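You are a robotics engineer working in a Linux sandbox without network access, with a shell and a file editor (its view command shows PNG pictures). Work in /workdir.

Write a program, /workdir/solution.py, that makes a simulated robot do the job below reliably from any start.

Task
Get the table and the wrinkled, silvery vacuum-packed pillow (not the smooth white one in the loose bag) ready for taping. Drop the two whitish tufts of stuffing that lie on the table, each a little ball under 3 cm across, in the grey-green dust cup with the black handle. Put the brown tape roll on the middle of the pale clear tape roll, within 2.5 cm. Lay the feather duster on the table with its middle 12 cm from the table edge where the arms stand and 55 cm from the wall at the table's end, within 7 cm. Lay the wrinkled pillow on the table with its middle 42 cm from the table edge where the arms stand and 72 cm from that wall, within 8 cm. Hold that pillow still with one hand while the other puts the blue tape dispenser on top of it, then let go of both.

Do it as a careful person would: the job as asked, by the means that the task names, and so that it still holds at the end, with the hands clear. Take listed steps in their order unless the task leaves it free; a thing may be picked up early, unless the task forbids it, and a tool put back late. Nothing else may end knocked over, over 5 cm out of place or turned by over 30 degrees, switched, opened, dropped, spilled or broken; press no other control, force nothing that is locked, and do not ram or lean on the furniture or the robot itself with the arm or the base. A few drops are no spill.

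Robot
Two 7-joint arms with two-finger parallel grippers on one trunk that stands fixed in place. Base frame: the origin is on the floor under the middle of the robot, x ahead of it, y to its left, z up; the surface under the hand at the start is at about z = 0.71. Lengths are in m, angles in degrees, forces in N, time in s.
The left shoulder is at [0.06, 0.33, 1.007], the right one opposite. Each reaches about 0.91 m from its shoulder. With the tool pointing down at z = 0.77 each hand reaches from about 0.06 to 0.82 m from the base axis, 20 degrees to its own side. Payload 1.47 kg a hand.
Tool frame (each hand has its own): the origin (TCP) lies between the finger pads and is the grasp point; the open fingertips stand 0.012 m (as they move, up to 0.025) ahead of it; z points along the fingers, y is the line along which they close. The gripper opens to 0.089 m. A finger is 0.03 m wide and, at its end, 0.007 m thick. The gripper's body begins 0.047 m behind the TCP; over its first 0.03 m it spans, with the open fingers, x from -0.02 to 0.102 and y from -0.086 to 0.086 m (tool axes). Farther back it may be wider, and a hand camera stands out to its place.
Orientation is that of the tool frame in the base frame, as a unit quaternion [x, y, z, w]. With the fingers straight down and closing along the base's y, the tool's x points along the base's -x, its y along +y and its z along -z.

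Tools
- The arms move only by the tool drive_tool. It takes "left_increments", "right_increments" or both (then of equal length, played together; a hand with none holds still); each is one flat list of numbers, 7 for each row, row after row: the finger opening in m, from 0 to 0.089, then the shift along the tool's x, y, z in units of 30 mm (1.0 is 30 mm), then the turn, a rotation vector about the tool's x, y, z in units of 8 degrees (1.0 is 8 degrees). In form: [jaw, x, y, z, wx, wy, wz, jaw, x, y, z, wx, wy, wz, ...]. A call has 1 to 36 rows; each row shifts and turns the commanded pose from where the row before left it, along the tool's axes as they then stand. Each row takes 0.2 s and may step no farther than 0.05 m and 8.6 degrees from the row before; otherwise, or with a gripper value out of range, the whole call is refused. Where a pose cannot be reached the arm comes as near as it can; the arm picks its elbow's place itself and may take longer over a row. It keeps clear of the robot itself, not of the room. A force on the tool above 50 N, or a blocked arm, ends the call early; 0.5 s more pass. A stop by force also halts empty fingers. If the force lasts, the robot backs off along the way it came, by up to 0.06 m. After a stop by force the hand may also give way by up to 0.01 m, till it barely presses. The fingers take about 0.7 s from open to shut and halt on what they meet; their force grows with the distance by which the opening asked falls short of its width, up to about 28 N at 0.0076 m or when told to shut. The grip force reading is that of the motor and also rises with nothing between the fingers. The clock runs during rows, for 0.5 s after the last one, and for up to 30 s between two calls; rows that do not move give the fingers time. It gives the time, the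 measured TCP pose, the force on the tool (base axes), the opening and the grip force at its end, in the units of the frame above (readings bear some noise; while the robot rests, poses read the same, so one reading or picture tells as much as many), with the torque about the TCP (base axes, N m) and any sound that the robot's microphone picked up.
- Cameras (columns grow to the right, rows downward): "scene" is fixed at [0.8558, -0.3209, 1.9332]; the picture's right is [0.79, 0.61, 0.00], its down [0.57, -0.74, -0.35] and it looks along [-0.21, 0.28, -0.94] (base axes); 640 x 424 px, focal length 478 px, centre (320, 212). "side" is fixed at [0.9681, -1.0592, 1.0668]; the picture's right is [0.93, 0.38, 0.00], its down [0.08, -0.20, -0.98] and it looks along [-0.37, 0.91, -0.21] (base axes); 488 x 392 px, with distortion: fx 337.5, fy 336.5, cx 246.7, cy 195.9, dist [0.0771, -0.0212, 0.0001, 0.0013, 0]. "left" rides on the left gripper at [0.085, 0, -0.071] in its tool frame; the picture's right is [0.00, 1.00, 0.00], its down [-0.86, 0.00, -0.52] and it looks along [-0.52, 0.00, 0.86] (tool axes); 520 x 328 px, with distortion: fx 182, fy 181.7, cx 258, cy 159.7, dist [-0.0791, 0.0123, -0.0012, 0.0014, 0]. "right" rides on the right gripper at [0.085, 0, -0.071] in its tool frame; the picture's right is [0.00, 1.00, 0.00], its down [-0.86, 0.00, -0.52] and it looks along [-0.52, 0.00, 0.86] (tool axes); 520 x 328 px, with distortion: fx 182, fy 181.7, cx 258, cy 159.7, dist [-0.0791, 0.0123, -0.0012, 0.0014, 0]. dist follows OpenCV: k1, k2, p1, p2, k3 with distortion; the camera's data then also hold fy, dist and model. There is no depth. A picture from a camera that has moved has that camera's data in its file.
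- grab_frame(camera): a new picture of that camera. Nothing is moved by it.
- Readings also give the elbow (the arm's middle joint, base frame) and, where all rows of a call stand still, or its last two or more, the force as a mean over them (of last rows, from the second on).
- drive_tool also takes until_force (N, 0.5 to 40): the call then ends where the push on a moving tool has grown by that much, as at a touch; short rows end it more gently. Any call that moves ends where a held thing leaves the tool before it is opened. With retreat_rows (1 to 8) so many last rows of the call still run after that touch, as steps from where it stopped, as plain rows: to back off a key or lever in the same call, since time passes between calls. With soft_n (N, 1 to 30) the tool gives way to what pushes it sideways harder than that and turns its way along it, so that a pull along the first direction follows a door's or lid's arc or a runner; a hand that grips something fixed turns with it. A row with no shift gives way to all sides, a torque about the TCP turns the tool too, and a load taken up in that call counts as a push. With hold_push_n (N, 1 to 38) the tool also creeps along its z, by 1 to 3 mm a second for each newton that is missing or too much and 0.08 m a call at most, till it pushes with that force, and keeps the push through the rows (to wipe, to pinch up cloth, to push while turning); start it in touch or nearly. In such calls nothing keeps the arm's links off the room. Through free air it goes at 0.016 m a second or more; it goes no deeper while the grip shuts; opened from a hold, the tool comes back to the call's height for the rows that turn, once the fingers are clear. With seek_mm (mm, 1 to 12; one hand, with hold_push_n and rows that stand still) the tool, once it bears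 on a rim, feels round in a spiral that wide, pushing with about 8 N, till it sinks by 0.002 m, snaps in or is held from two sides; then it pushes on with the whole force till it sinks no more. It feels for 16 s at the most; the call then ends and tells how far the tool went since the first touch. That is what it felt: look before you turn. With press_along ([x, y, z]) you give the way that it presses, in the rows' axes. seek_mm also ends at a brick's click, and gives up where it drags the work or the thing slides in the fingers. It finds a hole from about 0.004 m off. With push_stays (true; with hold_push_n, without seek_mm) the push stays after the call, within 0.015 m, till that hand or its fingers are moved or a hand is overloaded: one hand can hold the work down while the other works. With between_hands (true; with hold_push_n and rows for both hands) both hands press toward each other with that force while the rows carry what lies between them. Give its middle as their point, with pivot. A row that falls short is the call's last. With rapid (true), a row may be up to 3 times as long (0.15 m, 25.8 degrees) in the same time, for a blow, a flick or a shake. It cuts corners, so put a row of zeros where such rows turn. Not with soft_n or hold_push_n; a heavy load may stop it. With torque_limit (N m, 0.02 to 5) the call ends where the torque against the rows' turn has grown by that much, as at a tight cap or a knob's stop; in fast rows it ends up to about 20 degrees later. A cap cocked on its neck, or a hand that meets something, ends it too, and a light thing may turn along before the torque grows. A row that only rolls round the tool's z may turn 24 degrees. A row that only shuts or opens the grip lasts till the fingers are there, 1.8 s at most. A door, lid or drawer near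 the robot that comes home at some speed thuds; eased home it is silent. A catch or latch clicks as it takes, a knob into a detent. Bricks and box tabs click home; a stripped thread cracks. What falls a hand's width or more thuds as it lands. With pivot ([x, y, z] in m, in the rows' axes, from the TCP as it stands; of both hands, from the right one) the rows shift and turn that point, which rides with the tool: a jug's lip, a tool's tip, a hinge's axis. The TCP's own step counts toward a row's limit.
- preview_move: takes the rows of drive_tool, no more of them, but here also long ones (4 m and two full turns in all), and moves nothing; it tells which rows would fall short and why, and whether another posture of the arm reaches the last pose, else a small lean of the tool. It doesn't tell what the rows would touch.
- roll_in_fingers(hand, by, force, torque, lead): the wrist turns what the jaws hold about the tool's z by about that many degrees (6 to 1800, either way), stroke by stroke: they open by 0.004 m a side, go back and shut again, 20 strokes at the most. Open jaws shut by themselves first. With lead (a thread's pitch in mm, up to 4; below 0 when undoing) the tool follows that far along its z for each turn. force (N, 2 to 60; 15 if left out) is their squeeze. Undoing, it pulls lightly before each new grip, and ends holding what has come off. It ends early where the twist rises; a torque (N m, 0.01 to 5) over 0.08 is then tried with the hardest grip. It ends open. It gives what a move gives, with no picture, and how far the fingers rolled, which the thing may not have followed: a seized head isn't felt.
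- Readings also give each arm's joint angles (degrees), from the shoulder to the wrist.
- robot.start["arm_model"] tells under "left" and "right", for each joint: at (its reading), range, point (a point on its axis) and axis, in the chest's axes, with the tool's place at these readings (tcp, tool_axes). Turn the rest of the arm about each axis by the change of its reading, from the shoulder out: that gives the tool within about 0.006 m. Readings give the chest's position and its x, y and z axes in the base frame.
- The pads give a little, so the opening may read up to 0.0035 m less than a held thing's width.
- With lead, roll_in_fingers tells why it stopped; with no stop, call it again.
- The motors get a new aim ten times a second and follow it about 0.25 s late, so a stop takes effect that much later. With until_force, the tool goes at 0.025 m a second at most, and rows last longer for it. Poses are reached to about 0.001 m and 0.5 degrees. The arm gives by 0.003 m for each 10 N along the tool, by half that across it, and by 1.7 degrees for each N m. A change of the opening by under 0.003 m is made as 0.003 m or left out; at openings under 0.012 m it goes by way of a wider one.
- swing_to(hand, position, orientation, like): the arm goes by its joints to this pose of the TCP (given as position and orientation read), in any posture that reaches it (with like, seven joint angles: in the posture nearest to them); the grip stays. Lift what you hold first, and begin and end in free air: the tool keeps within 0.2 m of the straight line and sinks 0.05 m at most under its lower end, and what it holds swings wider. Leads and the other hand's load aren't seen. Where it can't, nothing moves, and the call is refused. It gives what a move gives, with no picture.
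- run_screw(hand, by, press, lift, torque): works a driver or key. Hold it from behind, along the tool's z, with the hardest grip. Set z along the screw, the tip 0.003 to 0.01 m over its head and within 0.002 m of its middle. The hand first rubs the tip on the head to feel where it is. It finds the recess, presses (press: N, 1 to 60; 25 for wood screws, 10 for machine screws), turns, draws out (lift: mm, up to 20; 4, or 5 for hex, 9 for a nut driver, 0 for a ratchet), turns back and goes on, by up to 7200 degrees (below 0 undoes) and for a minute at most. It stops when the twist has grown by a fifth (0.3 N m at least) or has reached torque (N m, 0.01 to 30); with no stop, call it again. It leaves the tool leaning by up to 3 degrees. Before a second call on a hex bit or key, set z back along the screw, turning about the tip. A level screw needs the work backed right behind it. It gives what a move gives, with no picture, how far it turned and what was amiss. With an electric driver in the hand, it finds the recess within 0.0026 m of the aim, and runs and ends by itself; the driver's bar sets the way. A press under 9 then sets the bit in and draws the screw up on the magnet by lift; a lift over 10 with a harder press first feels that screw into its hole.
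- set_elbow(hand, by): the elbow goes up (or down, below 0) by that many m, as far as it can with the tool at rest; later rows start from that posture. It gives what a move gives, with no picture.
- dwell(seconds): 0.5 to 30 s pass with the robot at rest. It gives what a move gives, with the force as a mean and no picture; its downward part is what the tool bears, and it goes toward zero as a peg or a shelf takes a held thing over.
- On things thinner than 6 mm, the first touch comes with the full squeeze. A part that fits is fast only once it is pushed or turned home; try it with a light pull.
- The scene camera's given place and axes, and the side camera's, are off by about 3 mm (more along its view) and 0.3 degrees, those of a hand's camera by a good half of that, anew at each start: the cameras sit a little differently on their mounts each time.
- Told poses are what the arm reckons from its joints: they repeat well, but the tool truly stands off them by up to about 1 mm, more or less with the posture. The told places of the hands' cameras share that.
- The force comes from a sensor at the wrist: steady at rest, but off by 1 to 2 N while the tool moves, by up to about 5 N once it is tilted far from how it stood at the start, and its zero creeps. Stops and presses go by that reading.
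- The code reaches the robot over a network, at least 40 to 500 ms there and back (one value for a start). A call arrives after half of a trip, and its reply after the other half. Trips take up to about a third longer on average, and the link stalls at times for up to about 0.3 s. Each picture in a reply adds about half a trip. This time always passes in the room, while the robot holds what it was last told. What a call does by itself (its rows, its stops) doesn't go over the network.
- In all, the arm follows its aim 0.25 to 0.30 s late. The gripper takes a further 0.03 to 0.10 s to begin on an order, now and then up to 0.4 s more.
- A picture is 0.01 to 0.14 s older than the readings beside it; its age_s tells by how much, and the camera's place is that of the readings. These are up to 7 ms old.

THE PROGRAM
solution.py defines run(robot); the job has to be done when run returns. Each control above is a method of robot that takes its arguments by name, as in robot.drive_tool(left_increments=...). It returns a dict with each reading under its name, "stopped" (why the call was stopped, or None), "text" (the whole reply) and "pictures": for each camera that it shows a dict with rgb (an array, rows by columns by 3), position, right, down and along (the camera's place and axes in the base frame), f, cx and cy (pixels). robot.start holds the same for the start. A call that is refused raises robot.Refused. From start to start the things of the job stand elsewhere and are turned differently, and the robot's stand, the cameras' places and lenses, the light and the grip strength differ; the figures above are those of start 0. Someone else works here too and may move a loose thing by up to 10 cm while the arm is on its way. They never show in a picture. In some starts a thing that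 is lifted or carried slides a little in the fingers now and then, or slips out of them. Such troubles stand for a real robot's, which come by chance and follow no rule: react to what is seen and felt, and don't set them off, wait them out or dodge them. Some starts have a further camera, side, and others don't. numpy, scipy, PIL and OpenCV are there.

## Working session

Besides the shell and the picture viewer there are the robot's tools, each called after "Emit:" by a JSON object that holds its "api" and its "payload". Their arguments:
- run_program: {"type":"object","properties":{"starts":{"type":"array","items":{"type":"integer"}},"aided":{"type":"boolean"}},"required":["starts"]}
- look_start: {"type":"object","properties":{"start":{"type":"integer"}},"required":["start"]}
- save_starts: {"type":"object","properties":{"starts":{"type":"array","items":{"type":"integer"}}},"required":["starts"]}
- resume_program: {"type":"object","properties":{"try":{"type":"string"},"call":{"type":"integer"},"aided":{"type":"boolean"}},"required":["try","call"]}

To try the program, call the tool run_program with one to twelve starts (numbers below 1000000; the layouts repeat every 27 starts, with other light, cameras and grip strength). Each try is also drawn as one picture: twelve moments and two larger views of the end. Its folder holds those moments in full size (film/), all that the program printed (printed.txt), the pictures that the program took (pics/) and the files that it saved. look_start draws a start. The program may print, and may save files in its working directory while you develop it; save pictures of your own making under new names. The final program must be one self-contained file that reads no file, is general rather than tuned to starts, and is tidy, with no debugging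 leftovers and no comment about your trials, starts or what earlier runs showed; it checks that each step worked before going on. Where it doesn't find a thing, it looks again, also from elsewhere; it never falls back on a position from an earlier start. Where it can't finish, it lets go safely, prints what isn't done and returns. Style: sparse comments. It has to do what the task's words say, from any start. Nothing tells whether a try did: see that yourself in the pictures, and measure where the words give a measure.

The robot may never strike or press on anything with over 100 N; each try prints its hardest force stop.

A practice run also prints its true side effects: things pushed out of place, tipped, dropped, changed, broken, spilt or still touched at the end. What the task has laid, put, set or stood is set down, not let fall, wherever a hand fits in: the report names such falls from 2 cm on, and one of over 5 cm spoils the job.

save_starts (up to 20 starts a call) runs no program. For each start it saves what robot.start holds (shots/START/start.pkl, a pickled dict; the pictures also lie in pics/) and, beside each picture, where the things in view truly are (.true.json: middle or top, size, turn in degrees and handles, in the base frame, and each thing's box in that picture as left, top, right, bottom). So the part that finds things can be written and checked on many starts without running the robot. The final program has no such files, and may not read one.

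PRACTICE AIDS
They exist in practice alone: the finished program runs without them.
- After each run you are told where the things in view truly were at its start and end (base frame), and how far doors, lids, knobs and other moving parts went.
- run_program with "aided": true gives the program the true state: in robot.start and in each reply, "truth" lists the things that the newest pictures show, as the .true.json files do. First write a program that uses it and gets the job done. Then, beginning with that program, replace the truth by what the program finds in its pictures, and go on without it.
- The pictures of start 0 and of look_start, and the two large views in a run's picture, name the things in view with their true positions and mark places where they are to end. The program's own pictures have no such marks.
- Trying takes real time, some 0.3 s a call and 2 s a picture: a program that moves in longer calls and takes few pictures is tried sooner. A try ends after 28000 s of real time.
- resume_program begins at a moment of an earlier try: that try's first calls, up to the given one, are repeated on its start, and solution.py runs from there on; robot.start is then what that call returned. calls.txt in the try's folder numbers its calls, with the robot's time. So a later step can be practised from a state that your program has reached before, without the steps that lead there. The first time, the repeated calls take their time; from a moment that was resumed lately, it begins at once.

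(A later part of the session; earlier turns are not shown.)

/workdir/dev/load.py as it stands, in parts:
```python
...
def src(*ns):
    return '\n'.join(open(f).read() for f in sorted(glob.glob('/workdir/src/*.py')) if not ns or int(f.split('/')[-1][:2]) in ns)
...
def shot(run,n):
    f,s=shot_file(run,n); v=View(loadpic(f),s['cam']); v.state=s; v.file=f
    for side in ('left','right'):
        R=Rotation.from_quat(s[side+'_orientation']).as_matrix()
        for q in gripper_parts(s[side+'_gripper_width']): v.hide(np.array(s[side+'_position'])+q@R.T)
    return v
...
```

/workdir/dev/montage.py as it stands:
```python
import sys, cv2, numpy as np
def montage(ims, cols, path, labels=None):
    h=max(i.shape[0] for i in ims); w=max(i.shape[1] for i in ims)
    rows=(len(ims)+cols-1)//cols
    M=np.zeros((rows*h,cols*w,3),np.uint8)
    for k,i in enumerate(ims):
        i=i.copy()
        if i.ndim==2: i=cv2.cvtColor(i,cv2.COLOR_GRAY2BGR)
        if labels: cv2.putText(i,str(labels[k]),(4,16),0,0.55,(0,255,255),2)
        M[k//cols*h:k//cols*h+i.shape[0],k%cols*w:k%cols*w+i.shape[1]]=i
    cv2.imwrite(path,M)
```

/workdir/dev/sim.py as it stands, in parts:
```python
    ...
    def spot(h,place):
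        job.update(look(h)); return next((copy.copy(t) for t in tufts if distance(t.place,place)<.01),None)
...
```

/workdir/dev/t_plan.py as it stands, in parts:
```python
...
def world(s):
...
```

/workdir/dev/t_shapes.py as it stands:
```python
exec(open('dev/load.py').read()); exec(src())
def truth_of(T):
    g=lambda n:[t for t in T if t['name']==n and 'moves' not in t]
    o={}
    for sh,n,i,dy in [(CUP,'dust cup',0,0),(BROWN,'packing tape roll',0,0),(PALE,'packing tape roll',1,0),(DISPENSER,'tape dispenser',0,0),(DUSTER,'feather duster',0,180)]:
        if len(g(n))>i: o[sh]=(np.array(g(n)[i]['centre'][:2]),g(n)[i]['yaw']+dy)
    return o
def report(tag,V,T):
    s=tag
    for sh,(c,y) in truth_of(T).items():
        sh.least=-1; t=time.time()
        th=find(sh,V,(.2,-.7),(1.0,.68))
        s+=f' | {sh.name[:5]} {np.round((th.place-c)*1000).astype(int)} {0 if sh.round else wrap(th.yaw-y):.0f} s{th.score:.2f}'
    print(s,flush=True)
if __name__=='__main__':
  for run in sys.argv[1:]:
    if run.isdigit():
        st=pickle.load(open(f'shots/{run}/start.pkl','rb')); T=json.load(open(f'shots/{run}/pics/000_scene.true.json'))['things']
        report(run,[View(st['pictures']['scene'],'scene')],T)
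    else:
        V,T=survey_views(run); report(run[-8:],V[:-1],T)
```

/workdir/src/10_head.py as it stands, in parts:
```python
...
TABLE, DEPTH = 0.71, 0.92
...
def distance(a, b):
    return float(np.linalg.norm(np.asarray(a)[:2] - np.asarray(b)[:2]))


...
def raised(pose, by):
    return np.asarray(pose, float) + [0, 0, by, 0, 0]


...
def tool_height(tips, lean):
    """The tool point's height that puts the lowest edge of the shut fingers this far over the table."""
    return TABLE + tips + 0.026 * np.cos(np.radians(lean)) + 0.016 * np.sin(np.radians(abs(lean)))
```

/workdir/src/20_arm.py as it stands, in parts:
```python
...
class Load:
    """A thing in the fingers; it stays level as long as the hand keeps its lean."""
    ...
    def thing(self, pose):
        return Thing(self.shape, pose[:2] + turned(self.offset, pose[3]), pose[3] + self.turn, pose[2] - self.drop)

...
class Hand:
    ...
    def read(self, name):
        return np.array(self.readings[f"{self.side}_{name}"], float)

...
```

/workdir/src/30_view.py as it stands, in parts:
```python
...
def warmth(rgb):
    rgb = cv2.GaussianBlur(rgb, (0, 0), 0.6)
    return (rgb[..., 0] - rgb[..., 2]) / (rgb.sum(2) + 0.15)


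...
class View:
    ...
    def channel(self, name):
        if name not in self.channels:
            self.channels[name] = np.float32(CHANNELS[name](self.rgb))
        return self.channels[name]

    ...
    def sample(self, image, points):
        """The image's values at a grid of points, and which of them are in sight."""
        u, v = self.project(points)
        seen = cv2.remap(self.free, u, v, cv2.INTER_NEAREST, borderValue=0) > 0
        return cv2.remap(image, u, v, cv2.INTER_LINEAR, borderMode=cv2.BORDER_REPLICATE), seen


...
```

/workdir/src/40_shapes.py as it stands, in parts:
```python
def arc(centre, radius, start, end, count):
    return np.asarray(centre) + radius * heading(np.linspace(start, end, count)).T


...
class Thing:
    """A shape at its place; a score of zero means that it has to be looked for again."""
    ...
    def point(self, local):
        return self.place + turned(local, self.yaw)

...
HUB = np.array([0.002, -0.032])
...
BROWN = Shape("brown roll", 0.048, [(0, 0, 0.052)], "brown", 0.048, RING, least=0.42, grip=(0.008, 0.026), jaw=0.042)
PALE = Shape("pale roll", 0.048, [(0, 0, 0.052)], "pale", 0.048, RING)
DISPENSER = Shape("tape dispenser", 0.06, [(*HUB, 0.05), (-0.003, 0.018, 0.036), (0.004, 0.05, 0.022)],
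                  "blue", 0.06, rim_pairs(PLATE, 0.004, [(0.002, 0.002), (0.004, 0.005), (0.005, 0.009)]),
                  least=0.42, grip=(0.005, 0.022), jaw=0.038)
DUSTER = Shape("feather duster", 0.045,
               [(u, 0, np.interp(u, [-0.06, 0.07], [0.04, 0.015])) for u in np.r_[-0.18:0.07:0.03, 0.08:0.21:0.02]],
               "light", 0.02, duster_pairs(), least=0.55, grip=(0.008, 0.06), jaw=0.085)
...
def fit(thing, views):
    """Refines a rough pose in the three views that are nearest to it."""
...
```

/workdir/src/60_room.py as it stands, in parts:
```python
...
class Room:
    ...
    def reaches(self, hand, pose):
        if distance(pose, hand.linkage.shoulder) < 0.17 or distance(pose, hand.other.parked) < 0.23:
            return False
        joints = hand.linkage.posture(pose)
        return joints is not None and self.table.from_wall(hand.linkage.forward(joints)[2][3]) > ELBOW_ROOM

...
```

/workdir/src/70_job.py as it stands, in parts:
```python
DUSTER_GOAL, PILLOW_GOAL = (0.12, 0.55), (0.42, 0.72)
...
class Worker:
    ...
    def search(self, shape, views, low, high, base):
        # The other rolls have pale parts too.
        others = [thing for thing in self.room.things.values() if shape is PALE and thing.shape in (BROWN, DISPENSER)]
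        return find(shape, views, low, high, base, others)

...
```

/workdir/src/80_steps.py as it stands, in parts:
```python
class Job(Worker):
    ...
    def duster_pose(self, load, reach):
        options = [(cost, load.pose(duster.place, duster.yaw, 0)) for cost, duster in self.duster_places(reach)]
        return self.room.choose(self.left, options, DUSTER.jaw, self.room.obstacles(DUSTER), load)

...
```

```bash
cd /workdir && cat dev/sim.py; cat dev/slip.py; cat dev/t_plan.py | head -40
```

```text
# kinematic mock of the whole job. usage: sim.py first last [jitter]  (layout = n % 27; n >= 27 moves things at random)
exec(open("dev/t_plan.py").read().split("\nif __name__")[0])
import traceback, os
VERB=os.environ.get('V')
def simulate(n):
    job,tufts,wall=world(n%27); room=job.room; rng=np.random.default_rng(n); tb=room.table
    truth=dict(room.things); notes=[]; st={'elbow':1,'high':{},'swings':0,'rows':0,'looks':0,'clear':1}
    if n>=27:
        allthings=list(truth.values())+tufts
        for t in rng.choice(allthings,2,replace=False):
            for _ in range(50):
                old=t.place; t.place=old+rng.uniform(.05,.1)*heading(rng.uniform(0,360)); d=hanging(t)
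                others=np.concatenate([room.clutter]+[o.discs() for o in allthings if o is not t])
                if clearance(d,others)>.015 and (tb.from_edge(d)-d[:,2]).min()>0 and tb.from_edge(t.place)<.8 and (tb.from_wall(d)-d[:,2]).min()>.01: notes.append(f'{t.shape.name.split()[-1]}>{t.place.round(2)}'); break
                t.place=old
    room.things={k:copy.copy(v) for k,v in truth.items()}; room.tufts=list(tufts); R=job.left.readings
    def setj(h,j,check=True):
        tcp,tool,pts,_=h.linkage.forward(j); s=h.side
        R[s+'_joint angles']=np.degrees(j); R[s+'_position']=tcp; R[s+'_orientation']=Rotation.from_matrix(tool).as_quat()
        if check:
            e=tb.from_wall(pts[3])
            if e<st['elbow']: st['elbow']=e; st['at']=(st.get('step'),h.pose.round(2))
    def drive(h,poses,closing=0,**o):
        for p in poses:
            j,err=h.linkage.solve(np.array(p,float),h.joints,4); setj(h,j); st['rows']+=1; h.aim=np.array(p[:3]),tool_axes(*p[3:])
            if h.load:
                k=h.load.shape.name.split()[-1]; st['high'][k]=max(st['high'].get(k,0),p[2]-h.load.drop-TABLE+TABLE-0*1 if 0 else h.load.thing(np.array(p)).base)
    def swing(h,pose):
        j=h.linkage.posture(pose); st['swings']+=1
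        if j is None: notes.append(f'noswing {h.side[0]} {st.get("step")} {np.round(pose,2)}'); return False
        a=h.joints; dev=max(np.linalg.norm(h.linkage.forward(a+(j-a)*f)[0]-pose[:3]) for f in (.25,.5,.75))
        if dev>.035 and st.get('step'): notes.append(f'wideswing {dev:.2f} {h.side[0]} {st.get("step")} {np.round(pose,2)}')
        setj(h,j); h.aim=np.array(pose[:3]),tool_axes(*pose[3:]); return True
    Hand.drive,Hand.swing=drive,swing; Hand.straighten=lambda h:h.swing(h.pose)
    def land(h,z,f,step=.004): drive(h,between(h.pose,at_height(h.pose,z+.014),.01)); return True
    Hand.land=land; Hand.press=lambda h,r:True; Hand.rest=lambda h,rows=3:None
    def set_jaw(h,w): h.jaw=w; return w or (.015 if st.get('taking') else 0)
    Hand.set_jaw=set_jaw
    for h in job.hands:
        h.table=tb; h.jaw=.02; p=np.array(PARKED[h.side],float); setj(h,h.linkage.posture(p),False); h.aim=p[:3],tool_axes(*p[3:])
    class V:
        def __init__(s,h): s.origin=h.aim[0]+h.aim[1]@[.085,0,-.071]; s.h=h
        def without(s,x): return s
    def look(h): st['looks']+=1; return V(h)
    job.look=look
    def true(shape):
        t=copy.copy(truth[shape]); t.score=1; return t
    def search(shape,views,low,high,base):
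        if shape in truth and abs(truth[shape].base-base)<.02 and any(distance(v.origin,truth[shape].place)<(.14 if len(views)==1 else .3) for v in views): return true(shape)
    job.search=search; job.observe=lambda h,w=None: job.update(look(h),w)
    globals()['find_pillow']=lambda *a: true(PILLOW)
    def spot(h,place):
        job.update(look(h)); return next((copy.copy(t) for t in tufts if distance(t.place,place)<.01),None)
    job.spot_tuft=spot; job.note_tufts=lambda views: setattr(room,'tufts',list(tufts))
    enter=room.enter
    def enter2(t): truth[t.shape]=copy.copy(t); enter(t)
    room.enter=enter2
    take=job.take
    def take2(h,t,p):
        st['taking']=1; take(h,t,p); st['taking']=0; truth.pop(t.shape,None)
        if t.shape is TUFT: tufts[:]=[q for q in tufts if distance(q.place,t.place)>.01]
    job.take=take2
    doubt=room.doubt
    def doubt2(*s):
        if PILLOW in s: truth[PILLOW].place=room.things[PILLOW].place
        doubt(*s)
    room.doubt=doubt2
    for name in 'drop_tufts stack_rolls lay_duster lay_pillow load_pillow'.split():
        def w(f=getattr(job,name),name=name): st['step']=name; return f()
        setattr(job,name,w)
    def pr(s): notes.append(f'{st.get("step")}: {s[9:]} L{job.left.pose.round(2)} R{job.right.pose.round(2)}' if VERB else f'{st.get("step")}: {s[9:]}'); VERB and traceback.print_exc(limit=-5)
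    globals()['print']=pr
    try: undone=job.work()
    finally: del globals()['print']
    bad=[x for x in notes if '>' not in x]
    if undone or bad or st['elbow']<.145 or VERB or n<27 and 0:
        print(n,f'w{wall:.2f}','UNDONE' if undone else '',[u.split()[2] for u in undone],f"elbow {st['elbow']:.3f}",st['at'] if st['elbow']<.145 else '',list(dict.fromkeys(notes))[:5],flush=True)
    return st
if __name__=='__main__':
    np.set_printoptions(suppress=True)
    S=[simulate(n) for n in range(int(sys.argv[1]),int(sys.argv[2]))]
    print('elbow %.3f'%min(s['elbow'] for s in S),'swings',np.mean([s['swings'] for s in S]).round(),'looks',np.mean([s['looks'] for s in S]).round(),{k:np.percentile([s['high'].get(k,0) for s in S],[50,100]).round(3) for k in S[0]['high']})


# ---- dev: lets each carried thing fall once (appended after trace.py) ----
_done = set()
_drive = Hand.drive
def _slipdrive(self, poses, **o):
    L = self.load
    if L and L.shape not in _done and not o and len(poses) > 3:
        rng = np.random.default_rng(int(self.read('position')[0] * 1e4))
        k = int(rng.integers(2, len(poses)))
        far = L.__dict__.setdefault('run', 0) + distance(poses[0], poses[k]); L.run += distance(poses[0], poses[-1])
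        if far > 0.05 and L.thing(poses[k]).base > 0.04:
            _done.add(L.shape)
            _drive(self, poses[:k])
            _log(f'INJECT slip {_f(L.thing(self.pose))}')
            w = min(self.width + .03, .089)
            r = self.robot.drive_tool(**{f'{self.side}_increments': [w, 0, 0, 0, 0, 0, 0] * 5 + [0, 0, 0, 0, 0, 0, 0] * 5})
            r = dict(r); r['stopped'] = 'the held thing left the tool'
            return self.note(r)
    return _drive(self, poses, **o)
Hand.drive = _slipdrive
exec(open('dev/t_shapes.py').read().split("if __name__")[0])
import os
if not os.path.exists('dev/clutter.npy'):
    V=shots('011_start2',0,49); T=json.load(open('runs/011_start2/log.json'))['truth']
    W=[v.without([Thing(sh,c,y) for sh,(c,y) in truth_of(T).items()]+[Thing(PILLOW,(.82,.041),100)]) for v in V]
    np.save('dev/clutter.npy',find_clutter(W,Table(W))-[0,.7,0,0])
CL=np.load('dev/clutter.npy')
class Fake: Refused=KeyError
def world(s):
    st=pickle.load(open(f'shots/{s}/start.pkl','rb')); T=[]
    for f in sorted(glob.glob(f'shots/{s}/pics/*.true.json')):
        t=json.load(open(f))['things']
        if len(t)>len(T): T=t
    r=Fake(); r.start=st; job=Job(r)
    wall=[t for t in T if t['name']=='packing table'][0]['centre'][1]+.807
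    tb=Table.__new__(Table); tb.outward,tb.edge,tb.wallward,tb.wall=np.array([1.,0]),.182,np.array([0,1.]),wall
    th={sh:Thing(sh,c,y) for sh,(c,y) in truth_of(T).items()}; th[PILLOW]=Thing(PILLOW,(.825,wall-.659),100)
    job.room=Room(tb,CL+[0,wall,0,0],th)
    return job,[Thing(TUFT,t['centre'][:2]) for t in T if t['name']=='stuffing tuft'],wall
if __name__=='__main__':
  for s in range(27):
    job,tufts,wall=world(s); room=job.room; th=room.things; L,R=job.left,job.right; o=f'{s:2} w{wall:.2f} '
    def ch(tag,hand,opts,jaw,obs,load=None):
        global o
        r,p=room.choose(hand,opts,jaw,obs,load); o+=f'{tag} {r*1000:3.0f}'+(f'/{p[4]:<3.0f}' if p is not None else '/-- '); return p
    if len(th)<6: print(s,'incomplete'); continue
    for t in tufts: ch(' t',R,grips(t),.05,room.obstacles())
    cup=th[CUP]; ch(' cup',R,[(abs(turn)/3000+abs(lean)/1000,[*cup.point((u,-.047)),TABLE+.116,cup.yaw+side+turn,lean]) for u in(-.04,.04) for side in(0,180) for turn in(0,-20,20) for lean in(0,-8,8)],.03,room.obstacles(CUP))
    p=ch(' brown',L,grips(th[BROWN]),BROWN.jaw,room.obstacles(BROWN)); ld=Load(th.pop(BROWN),p)
    ch(' stack',L,[(0,ld.pose(th[PALE].place,y,.048)) for y in range(0,360,15)],BROWN.jaw,room.obstacles(PALE),ld)
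    th[BROWN]=Thing(BROWN,th[PALE].place,0,.048)
    ch(' disp',L,grips(th[DISPENSER]),DISPENSER.jaw,room.obstacles(DISPENSER))
    moved=[]
    def pick(hand,shape):
        pose=job.grip_pose(hand,th[shape]); hand.load=Load(th.pop(shape),pose); hand.aim=(pose[:3],tool_axes(*pose[3:]))
    def aside(hand,keep):
        global o
        p=job.free_pose(hand,keep); th[DISPENSER]=hand.load.thing(p); o+=f' ASIDE{np.round(th[DISPENSER].place-[0,wall],2)}'; hand.load=None
    job.pick,job.set_aside=pick,aside
    job.clear_the_way()
```

```bash
cd /workdir && for d in runs/028* runs/021*; do echo "$(basename $d) $(grep -A12 -m1 -E '> take L <duster' $d/log.txt | grep -E 'take L|put L|set_jaw L 0.000' | sed 's/^.*#[0-9]* *//' | tr '\n' '|' | cut -c1-200)"; done
```

```text
028_start43 > take L <duster 0.926,0.486 y9 b0.000 s1.00> [0.867 0.477 0.744 9 28]|set_jaw L 0.000 -> 0.045 z0.7445 F3.6 w0.0453|> put L [0.321 0.209 0.744 -110 28]|
028_start45 > take L <duster 0.928,0.383 y9 b0.000 s1.00> [0.869 0.374 0.744 9 36]|set_jaw L 0.000 -> 0.038 z0.7444 F4.5 w0.0376|> put L [0.324 0.097 0.744 -110 36]|
028_start52 > take L <duster 0.924,0.484 y9 b0.000 s1.00> [0.865 0.475 0.744 9 28]|set_jaw L 0.000 -> 0.038 z0.7445 F4.8 w0.0380|> put L [0.298 0.098 0.744 60 28]|
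028_start57 > take L <duster 0.923,0.483 y8 b0.000 s1.00> [0.864 0.475 0.744 8 28]|set_jaw L 0.000 -> 0.038 z0.7445 F5.1 w0.0377|> put L [0.321 0.206 0.744 -110 28]|
028_start58 > take L <duster 0.926,0.384 y9 b0.000 s1.00> [0.867 0.375 0.744 9 28]|set_jaw L 0.000 -> 0.037 z0.7445 F4.5 w0.0368|> put L [0.313 0.113 0.744 -100 28]|
028_start66 > take L <duster 0.932,0.486 y9 b0.000 s1.00> [0.873 0.477 0.744 9 36]|set_jaw L 0.000 -> 0.039 z0.7444 F3.8 w0.0387|> put L [0.577 0.277 0.744 54 36]|
021_start40 > take L <duster 0.930,0.387 y10 b0.000 s1.00> [0.871 0.377 0.744 10 28]|set_jaw L 0.000 -> 0.035 z0.7445 F4.8 w0.0348|> put L [0.313 0.112 0.744 -100 28]|
021_start41 > take L <duster 0.926,0.483 y9 b0.000 s1.00> [0.867 0.474 0.744 9 28]|set_jaw L 0.000 -> 0.036 z0.7445 F5.9 w0.0360|> put L [0.313 0.211 0.744 -100 28]|
021_start48 > take L <duster 0.928,0.436 y10 b0.000 s1.00> [0.869 0.426 0.744 10 28]|set_jaw L 0.000 -> 0.037 z0.7445 F6.4 w0.0374|> put L [0.313 0.167 0.744 -100 28]|
021_start54 > take L <duster 0.925,0.387 y9 b0.000 s1.00> [0.866 0.378 0.744 9 28]|set_jaw L 0.000 -> 0.036 z0.7445 F5.4 w0.0357|> put L [0.317 0.115 0.744 -100 28]|
021_start55 > take L <duster 0.929,0.487 y8 b0.000 s0.99> [0.790 0.468 0.742 8 10]|set_jaw L 0.000 -> 0.043 z0.7424 F6.9 w0.0425|> put L [0.326 0.279 0.742 -100 10]|
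021_start56 > take L <duster 0.926,0.483 y9 b0.000 s1.00> [0.867 0.474 0.744 9 28]|set_jaw L 0.000 -> 0.036 z0.7445 F5.6 w0.0364|> put L [0.313 0.203 0.744 -100 28]|
```

```bash
cd /workdir && cat > /tmp/t1.py <<'E'
exec(open("dev/t_plan.py").read().split("\nif __name__")[0])
np.set_printoptions(suppress=True,precision=3)
for s in (12,0,1,2,4):
  job,tufts,wall=world(s); room=job.room; th=room.things
  th[BROWN]=Thing(BROWN,th[PALE].place,0,.048); th[DISPENSER].place=np.array([.506,wall-.234])
  d=th.pop(DUSTER)
  for u in (-.06,-.08,-.10):
    o=f'{s} w{wall:.2f} u{u}'
    for lean in (10,20,24,28,32,36,44):
        p=np.array([*d.point((u,0)),tool_height(.004,lean),d.yaw,lean]); ok=room.reaches(job.left,p) and room.reaches(job.left,raised(p,.09))
        ld=Load(d,p); r,q=job.duster_pose(ld,.051)
        o+=f' | {lean}{"+" if ok else "-"} '+('none' if q is None else f'y{q[3]:.0f} e{distance(ld.thing(q).place,room.table.spot(*DUSTER_GOAL))*1000:.0f}')
    print(o)
E
python3 /tmp/t1.py
```

```text
12 w0.70 u-0.06 | 10- y-100 e0 | 20- y-110 e0 | 24- y-110 e0 | 28+ y-100 e0 | 32+ y-100 e28 | 36+ none | 44- none
12 w0.70 u-0.08 | 10- y-110 e0 | 20- y-110 e0 | 24+ y-100 e0 | 28+ y-100 e0 | 32+ y-100 e35 | 36- none | 44- none
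12 w0.70 u-0.1 | 10- y-110 e0 | 20+ y-100 e0 | 24+ y-100 e0 | 28+ y-100 e0 | 32- y-100 e40 | 36- none | 44- none
0 w0.60 u-0.06 | 10- y-110 e0 | 20- y-100 e0 | 24+ y-100 e0 | 28+ y-100 e0 | 32+ y-100 e0 | 36+ y-110 e12 | 44- none
0 w0.60 u-0.08 | 10- y-110 e0 | 20+ y-100 e0 | 24+ y-100 e0 | 28+ y-100 e0 | 32+ y-100 e0 | 36- y-110 e12 | 44- none
0 w0.60 u-0.1 | 10- y-110 e0 | 20+ y-100 e0 | 24+ y-100 e0 | 28+ y-100 e0 | 32- y-100 e0 | 36- y-120 e13 | 44- none
1 w0.70 u-0.06 | 10- y-100 e0 | 20- y-110 e0 | 24- y-110 e0 | 28+ y-100 e0 | 32+ y-100 e28 | 36+ none | 44- none
1 w0.70 u-0.08 | 10- y-110 e0 | 20- y-100 e0 | 24+ y-100 e0 | 28+ y-100 e0 | 32+ y-100 e35 | 36- none | 44- none
1 w0.70 u-0.1 | 10- y-110 e0 | 20+ y-100 e0 | 24+ y-100 e0 | 28+ y-100 e0 | 32- y-100 e40 | 36- none | 44- none
2 w0.70 u-0.06 | 10- y-100 e0 | 20- y-110 e0 | 24- y-110 e0 | 28+ y-100 e0 | 32+ y-100 e28 | 36+ none | 44- none
2 w0.70 u-0.08 | 10- y-110 e0 | 20- y-100 e0 | 24+ y-100 e0 | 28+ y-100 e0 | 32+ y-100 e35 | 36- none | 44- none
2 w0.70 u-0.1 | 10- y-110 e0 | 20+ y-100 e0 | 24+ y-100 e0 | 28+ y-100 e0 | 32- y-100 e40 | 36- none | 44- none
4 w0.60 u-0.06 | 10- y-110 e0 | 20- y-100 e0 | 24+ y-100 e0 | 28+ y-100 e0 | 32+ y-100 e0 | 36+ y-110 e12 | 44- none
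4 w0.60 u-0.08 | 10- y-110 e0 | 20+ y-100 e0 | 24+ y-100 e0 | 28+ y-100 e0 | 32+ y-100 e0 | 36- y-110 e12 | 44- none
4 w0.60 u-0.1 | 10- y-110 e0 | 20+ y-100 e0 | 24+ y-100 e0 | 28+ y-100 e0 | 32- y-100 e0 | 36- y-120 e13 | 44- none
```

```bash
cd /workdir && cat dev/sub.py dev/pic.py dev/load.py && grep -n -E "dispenser" runs/024_start3/log.txt | cut -c1-190 | head -30
```

```text
def sub(f,*pairs):
    f='/workdir/src/'+f if '/' not in f else f
    s=open(f).read()
    for a,b in zip(pairs[::2],pairs[1::2]):
        assert s.count(a)==1,(f,a,s.count(a)); s=s.replace(a,b)
    open(f,'w').write(s)
def swap(f,start,end,new):
    f='/workdir/src/'+f if '/' not in f else f
    s=open(f).read(); a=s.index(start); b=s.index(end,a) if end else len(s)
    open(f,'w').write(s[:a]+new+s[b:])
# usage: pic.py RUNSUFFIX scale cols callnumbers...
exec(open('/workdir/dev/load.py').read())
sc=float(sys.argv[2]); ns=sys.argv[4:]
montage([cv2.resize(cv2.imread(shot_file(sys.argv[1],int(n))[0]),None,fx=sc,fy=sc,interpolation=cv2.INTER_CUBIC) for n in ns],int(sys.argv[3]),'/workdir/view/a.png',ns)
import sys,glob,json,pickle,time; sys.path.insert(0,'/workdir/dev')
from montage import *
from vis import loadpic
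def src(*ns):
    return '\n'.join(open(f).read() for f in sorted(glob.glob('/workdir/src/*.py')) if not ns or int(f.split('/')[-1][:2]) in ns)
def survey_views(run):
    log=json.load(open(run+'/log.json'))
    fs=[f for f in sorted(glob.glob(run+'/pics/*.png')) if '/000_' not in f]
    out=[]
    for f,s in zip(fs,log['shots']):
        v=View(loadpic(f),s['cam']); v.cam=s['cam']; v.file=f; v.state=s
        for side in ('left','right'):
            R=Rotation.from_quat(s[side+'_orientation']).as_matrix()
            for q in gripper_parts(s[side+'_gripper_width']): v.hide(np.array(s[side+'_position'])+q@R.T)
        out.append(v)
    return out,log['truth']
SURVEYS=['runs/009_start1','runs/009_start5']+sorted(glob.glob('/workdir/runs/010_*'))
def rundir(r): return r if '/' in r else sorted(glob.glob(f'/workdir/runs/*{r}'))[-1]
def shot_file(run,n):
    run=rundir(run); log=json.load(open(run+'/log.json')); fs=[f for f in sorted(glob.glob(run+'/pics/*.png'),key=lambda f:int(f.split('/')[-1].split('_')[0])) if '/000_' not in f]
    k=max(i for i,s in enumerate(log['shots']) if s['n']<=n); return fs[k],log['shots'][k]
def shot(run,n):
    f,s=shot_file(run,n); v=View(loadpic(f),s['cam']); v.state=s; v.file=f
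    for side in ('left','right'):
        R=Rotation.from_quat(s[side+'_orientation']).as_matrix()
        for q in gripper_parts(s[side+'_gripper_width']): v.hide(np.array(s[side+'_position'])+q@R.T)
    return v
def shots(run,a,b):
    return [shot(run,s['n']) for s in json.load(open(rundir(run)+'/log.json'))['shots'] if a<=s['n']<=b]
5:  59.0 #51 survey <cup 0.400,-0.375 y98 b0.000 s0.74 e3> <brown 0.559,0.517 y0 b0.000 s0.81 e8> <dispenser 0.326,0.337 y-125 b0.000 s0.63 e3> <pale 0.346,0.511 y0 b0.000 s0.79 e9> <duster 
112: 463.1 #302  > pick L tape dispenser
113: 466.7 #304   observe L tape dispenser -> <dispenser 0.325,0.343 y-126 b0.000 s0.96 e6>
115: 466.7 #304   > take L <dispenser 0.325,0.343 y-126 b0.000 s0.96 e6> [0.275 0.329 0.764 -36 -20]
119: 480.8 #310   INJECT slip <dispenser 0.369,0.365 y-126 b0.121 s1.00 e53>
121: 484.2 #311  ! set_aside L .: Slipped the tape dispenser slipped out of the fingers
122: 484.2 #311 ! lay_duster : Slipped the tape dispenser slipped out of the fingers
123: 484.2 #311 > recover the tape dispenser slipped out of the fingers
125: 495.8 #324   locate tape dispenser -> <dispenser 0.247,0.447 y-128 b0.000 s0.91 e5>
178: 706.4 #445  > pick L tape dispenser
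179: 712.9 #451   observe L tape dispenser -> <dispenser 0.245,0.449 y-123 b0.000 s0.62 e8>
181: 712.9 #451   > take L <dispenser 0.245,0.449 y-123 b0.000 s0.62 e8> [0.178 0.467 0.764 87 -20]
185: 727.2 #458   ! take L <dispenser 0.245,0.449 y-123 b0.000 s0.62 e8> [0.178 0.467 0.764 87 -20]: Missed the fingers did not close on the tape dispenser
186: 727.2 #458  ! pick L tape dispenser: Missed the fingers did not close on the tape dispenser
187: 727.2 #458 ! load_pillow : Missed the fingers did not close on the tape dispenser
188: 727.2 #458 > recover the fingers did not close on the tape dispenser
199: 786.0 #497  > pick L tape dispenser
200: 791.2 #501   observe L tape dispenser -> <dispenser 0.247,0.451 y-115 b0.000 s0.64 e3>
202: 791.2 #501   > take L <dispenser 0.247,0.451 y-115 b0.000 s0.64 e3> [0.178 0.459 0.764 95 -20]
206: 808.0 #510   ! take L <dispenser 0.247,0.451 y-115 b0.000 s0.64 e3> [0.178 0.459 0.764 95 -20]: Missed the fingers did not close on the tape dispenser
207: 808.0 #510  ! pick L tape dispenser: Missed the fingers did not close on the tape dispenser
208: 808.0 #510 ! load_pillow : Missed the fingers did not close on the tape dispenser
209: 808.0 #510 > recover the fingers did not close on the tape dispenser
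220: 864.6 #548  > pick L tape dispenser
221: 869.0 #552   observe L tape dispenser -> <dispenser 0.245,0.441 y-130 b0.000 s0.85 e7>
222: 875.7 #556   observe L tape dispenser -> <dispenser 0.242,0.446 y-124 b0.000 s0.65 e5>
224: 875.7 #556   > take L <dispenser 0.242,0.446 y-124 b0.000 s0.65 e5> [0.175 0.465 0.764 86 -20]
228: 891.5 #564   ! take L <dispenser 0.242,0.446 y-124 b0.000 s0.65 e5> [0.175 0.465 0.764 86 -20]: Missed the fingers did not close on the tape dispenser
229: 891.5 #564  ! pick L tape dispenser: Missed the fingers did not close on the tape dispenser
230: 891.5 #564 ! load_pillow : Missed the fingers did not close on the tape dispenser
```

```bash
cd /workdir && python3 dev/pic.py 024_start3 1.2 2 304 324 451 552 && sed -n '181,185p' runs/024_start3/log.txt | cut -c1-140; python3 - <<'E'
import json
L=json.load(open('/workdir/runs/024_start3/log.json'))
for s in L['shots']:
    if s['n'] in (304,451):
        print(s['n'],[{k:v for k,v in t.items() if k not in('box',)} for t in s['truth'] if 'dispenser' in t['name'] or 'brake' in t['name'] or t.get('moves')])
E
```

```text
 712.9 #451   > take L <dispenser 0.245,0.449 y-123 b0.000 s0.62 e8> [0.178 0.467 0.764 87 -20]
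 720.5 #454    sink L 0.764 -> False z0.7639 F-0.6 w0.0375
 724.0 #456    set_jaw L 0.000 -> 0.026 z0.7639 F-0.7 w0.0257
 725.6 #457    set_jaw L 0.038 -> 0.038 z0.7639 F-0.8 w0.0381
 727.2 #458   ! take L <dispenser 0.245,0.449 y-123 b0.000 s0.62 e8> [0.178 0.467 0.764 87 -20]: Missed the fingers did not close on the tap
304 [{'name': 'tape dispenser', 'centre': [0.323, 0.337, 0.74], 'size': [0.078, 0.139, 0.06], 'yaw': -131.0, 'tilt': 0, 'foot_top_z': [0.71, 0.77]}, {'name': 'packing tape roll', 'centre': [0.297, 0.357, 0.74], 'moves': 'turns', 'axis': [0.0, 0.0, 1.0], 'pivot': [0.297, 0.357, 0.74], 'now': 0.0, 'shut_open': [0.0, 360.0]}, {'name': 'tape brake', 'centre': [0.319, 0.389, 0.74], 'moves': 'turns', 'axis': [0.0, 0.0, 1.0], 'pivot': [0.363, 0.348, 0.74], 'now': -0.0, 'shut_open': [0.0, 2.0]}]
451 [{'name': 'tape dispenser', 'centre': [0.25, 0.443, 0.74], 'size': [0.078, 0.139, 0.06], 'yaw': 64.0, 'tilt': 180, 'foot_top_z': [0.71, 0.77]}, {'name': 'packing tape roll', 'centre': [0.222, 0.459, 0.74], 'moves': 'turns', 'axis': [0.0, 0.0, -1.0], 'pivot': [0.222, 0.459, 0.74], 'now': 32.5, 'shut_open': [0.0, 360.0]}, {'name': 'tape brake', 'centre': [0.201, 0.426, 0.74], 'moves': 'turns', 'axis': [0.0, 0.0, -1.0], 'pivot': [0.256, 0.402, 0.74], 'now': -0.0, 'shut_open': [0.0, 2.0]}]
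```

View /workdir/view/a.png

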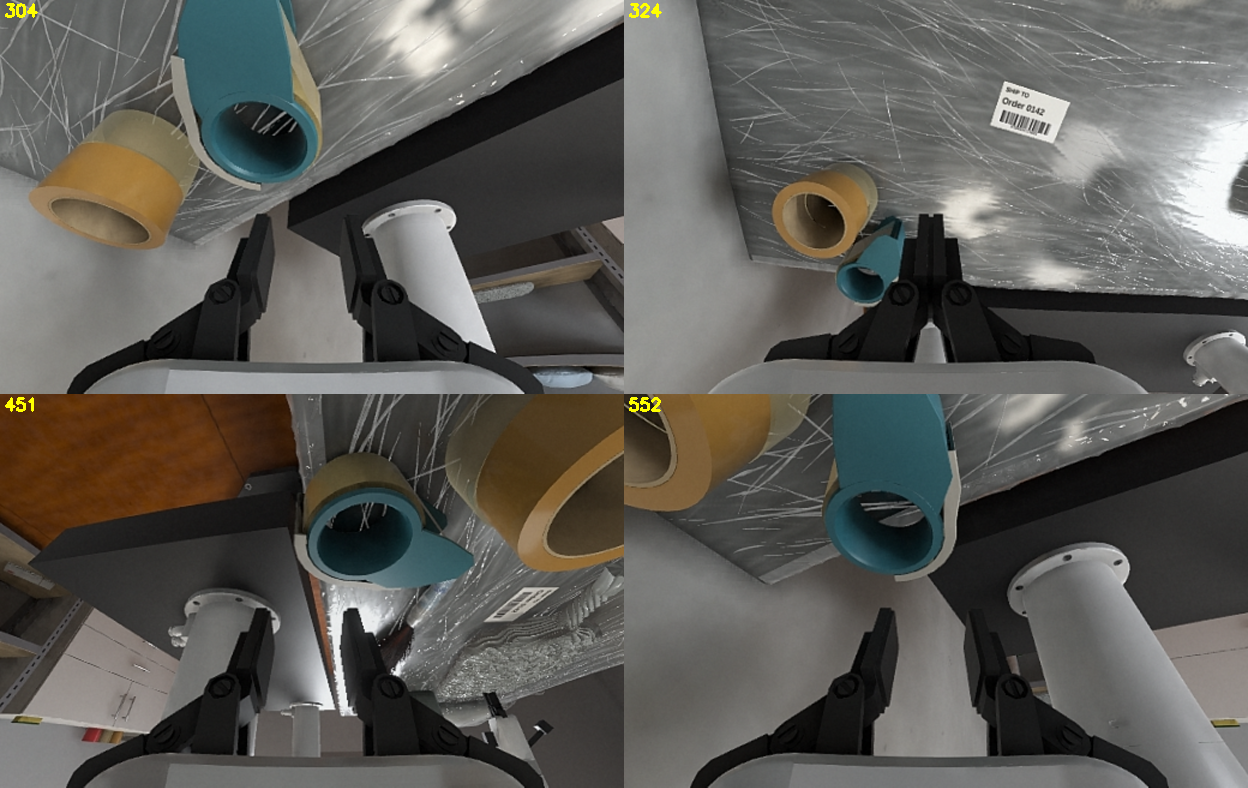

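```bash
cd /workdir && cat > /tmp/t2.py <<'E'
exec(open('/workdir/dev/load.py').read()); exec(src(10,20,30,40))
import re
def sides(d,v):
    out=[]
    for s in (1,-1):
        pts=np.stack([d.point(HUB+arc((0,0),r,165,250,12)*[s,1]) for r in (.042,.045,.048,.051)])
        P=np.dstack([pts,np.full(pts.shape[:2],TABLE+d.base+.057)])
        l,seen=v.sample(v.channel('light'),P); w=v.sample(warmth(v.rgb).astype(np.float32),P)[0]
        out.append(np.median(np.where(seen,l,-9).max(0)))
    return out
for run in sorted(glob.glob('runs/02[148]_*')+glob.glob('runs/01[68]_*')):
    for line in open(run+'/log.txt'):
        m=re.search(r'#(\d+) +observe L tape dispenser -> <dispenser ([\d.-]+),([\d.-]+) y([\d-]+) b([\d.]+)',line)
        if m:
            n,x,y,a,b=map(float,m.groups()); v=shot(run,int(n)); d=Thing(DISPENSER,(x,y),a,b)
            s=sides(d,v); print(run[5:],int(n),'%.2f %.2f  %+.2f'%(*s,s[0]-s[1]))
E
python3 /tmp/t2.py 2>&1 | column -c 200
```

```text
bash: column: command not found
```

```bash
cd /workdir && python3 /tmp/t2.py 2>&1 | paste - - - | cut -c1-200
```

```text
016_start40 302 1.59 2.32  -0.73	016_start40 385 1.21 1.62  -0.42	016_start41 260 1.96 1.78  +0.18
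016_start46 167 1.83 2.66  -0.83	016_start46 245 2.11 2.73  -0.62	016_start47 110 0.99 0.80  +0.19
016_start47 195 1.20 0.58  +0.62	016_start48 205 1.97 -0.06  +2.03	016_start49 171 2.14 2.81  -0.67
016_start50 115 2.14 -0.29  +2.43	016_start50 202 2.09 -0.79  +2.88	016_start53 128 2.11 2.37  -0.27
016_start53 218 2.08 1.07  +1.01	018_start40 334 1.10 0.33  +0.76	018_start40 338 1.08 0.16  +0.92
018_start40 437 2.04 2.70  -0.66	018_start40 441 2.08 2.47  -0.40	018_start42 659 1.44 0.66  +0.78
018_start44 201 0.81 -0.50  +1.31	018_start48 221 1.80 -0.18  +1.97	018_start48 306 2.58 1.48  +1.10
018_start51 133 -3.56 2.34  -5.90	018_start51 226 2.05 2.45  -0.39	018_start51 233 2.01 2.32  -0.31
021_start40 121 1.11 0.11  +1.00	021_start40 125 1.08 0.23  +0.85	021_start40 210 2.07 2.80  -0.72
021_start41 225 1.92 1.90  +0.02	021_start48 127 1.79 -0.29  +2.08	021_start48 217 2.65 1.94  +0.71
021_start54 112 2.02 -0.36  +2.38	021_start54 197 1.92 -1.27  +3.19	021_start55 192 2.53 1.82  +0.71
021_start56 115 0.31 0.17  +0.13	021_start56 198 0.13 0.17  -0.04	024_start10 217 2.05 -0.72  +2.77
024_start10 399 2.32 0.12  +2.20	024_start10 418 2.30 0.03  +2.26	024_start12 153 1.41 2.18  -0.77
024_start12 177 0.71 1.86  -1.15	024_start12 339 0.38 2.33  -1.95	024_start3 304 1.35 0.50  +0.85
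024_start3 451 -0.91 1.76  -2.67	024_start3 501 -0.74 2.00  -2.74	024_start3 552 -1.43 0.92  -2.35
024_start3 556 -1.29 1.79  -3.08	024_start3 606 -1.27 1.84  -3.11	024_start3 657 -0.86 1.77  -2.63
024_start3 846 -1.17 1.59  -2.75	024_start3 850 -1.20 1.57  -2.77	024_start3 893 -1.22 1.64  -2.86
024_start3 897 -0.75 1.69  -2.44	028_start43 221 0.52 -0.02  +0.54	028_start45 124 2.04 -0.19  +2.23
028_start45 226 1.99 -0.70  +2.69	028_start52 199 1.44 0.15  +1.28	028_start52 221 1.42 0.23  +1.19
028_start57 132 1.27 0.25  +1.02	028_start57 234 0.59 0.17  +0.42	028_start57 241 0.82 0.31  +0.51
028_start58 203 2.18 1.72  +0.46	028_start66 117 1.52 2.35  -0.84	028_start66 265 1.86 3.49  -1.63
```

```bash
cd /workdir && cat > /tmp/t2.py <<'E'
exec(open('/workdir/dev/load.py').read()); exec(src(10,20,30,40))
import re
M=copy.copy(DISPENSER); M.pairs=DISPENSER.pairs*[-1,1]
for run in sorted(glob.glob('runs/02[148]_*')+glob.glob('runs/01[68]_*')):
    for line in open(run+'/log.txt'):
        m=re.search(r'#(\d+) +observe L tape dispenser -> <dispenser ([\d.-]+),([\d.-]+) y([\d-]+) b([\d.]+)',line)
        if m:
            n,x,y,a,b=map(float,m.groups()); v=shot(run,int(n))
            s=[fit(Thing(S,(x,y),a,b),[v]).score for S in (DISPENSER,M)]; print(run[5:],int(n),'%.2f %.2f  %+.2f'%(*s,s[0]-s[1]))
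E
python3 /tmp/t2.py 2>&1 | paste - - - | cut -c1-200
```

```text
016_start40 302 0.94 0.73  +0.21	016_start40 385 0.93 0.71  +0.22	016_start41 260 0.96 0.79  +0.17
016_start46 167 0.97 0.89  +0.08	016_start46 245 0.93 0.80  +0.13	016_start47 110 0.99 0.80  +0.19
016_start47 195 0.99 0.79  +0.19	016_start48 205 0.90 0.85  +0.05	016_start49 171 0.92 0.87  +0.05
016_start50 115 0.95 0.85  +0.10	016_start50 202 0.95 0.88  +0.07	016_start53 128 0.95 0.84  +0.11
016_start53 218 0.93 0.86  +0.08	018_start40 334 0.93 0.76  +0.17	018_start40 338 0.96 0.81  +0.15
018_start40 437 0.97 0.80  +0.16	018_start40 441 0.96 0.79  +0.17	018_start42 659 0.98 0.80  +0.18
018_start44 201 0.97 0.89  +0.09	018_start48 221 0.89 0.87  +0.02	018_start48 306 0.93 0.76  +0.16
018_start51 133 0.97 0.79  +0.19	018_start51 226 0.97 0.77  +0.21	018_start51 233 0.97 0.77  +0.20
021_start40 121 0.94 0.81  +0.14	021_start40 125 0.95 0.78  +0.17	021_start40 210 0.97 0.79  +0.18
021_start41 225 0.97 0.80  +0.17	021_start48 127 0.93 0.85  +0.08	021_start48 217 0.94 0.76  +0.18
021_start54 112 0.92 0.88  +0.04	021_start54 197 0.94 0.86  +0.09	021_start55 192 0.91 0.72  +0.19
021_start56 115 0.98 0.80  +0.18	021_start56 198 0.98 0.79  +0.19	024_start10 217 0.95 0.89  +0.06
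024_start10 399 0.93 0.90  +0.02	024_start10 418 0.93 0.92  +0.02	024_start12 153 0.98 0.76  +0.21
024_start12 177 0.80 1.00  -0.19	024_start12 339 0.77 0.98  -0.21	024_start3 304 0.96 0.91  +0.05
024_start3 451 0.62 0.78  -0.15	024_start3 501 0.65 0.82  -0.17	024_start3 552 0.83 0.85  -0.01
024_start3 556 0.65 0.75  -0.09	024_start3 606 0.63 0.80  -0.16	024_start3 657 0.64 0.86  -0.22
024_start3 846 0.63 0.72  -0.09	024_start3 850 0.65 0.77  -0.12	024_start3 893 0.65 0.70  -0.05
024_start3 897 0.61 0.76  -0.16	028_start43 221 0.96 0.79  +0.17	028_start45 124 0.90 0.86  +0.05
028_start45 226 0.92 0.85  +0.07	028_start52 199 0.96 0.81  +0.15	028_start52 221 0.98 0.82  +0.15
028_start57 132 0.98 0.87  +0.11	028_start57 234 0.97 0.78  +0.19	028_start57 241 0.94 0.77  +0.17
028_start58 203 0.95 0.78  +0.17	028_start66 117 0.95 0.77  +0.18	028_start66 265 0.96 0.76  +0.20
```

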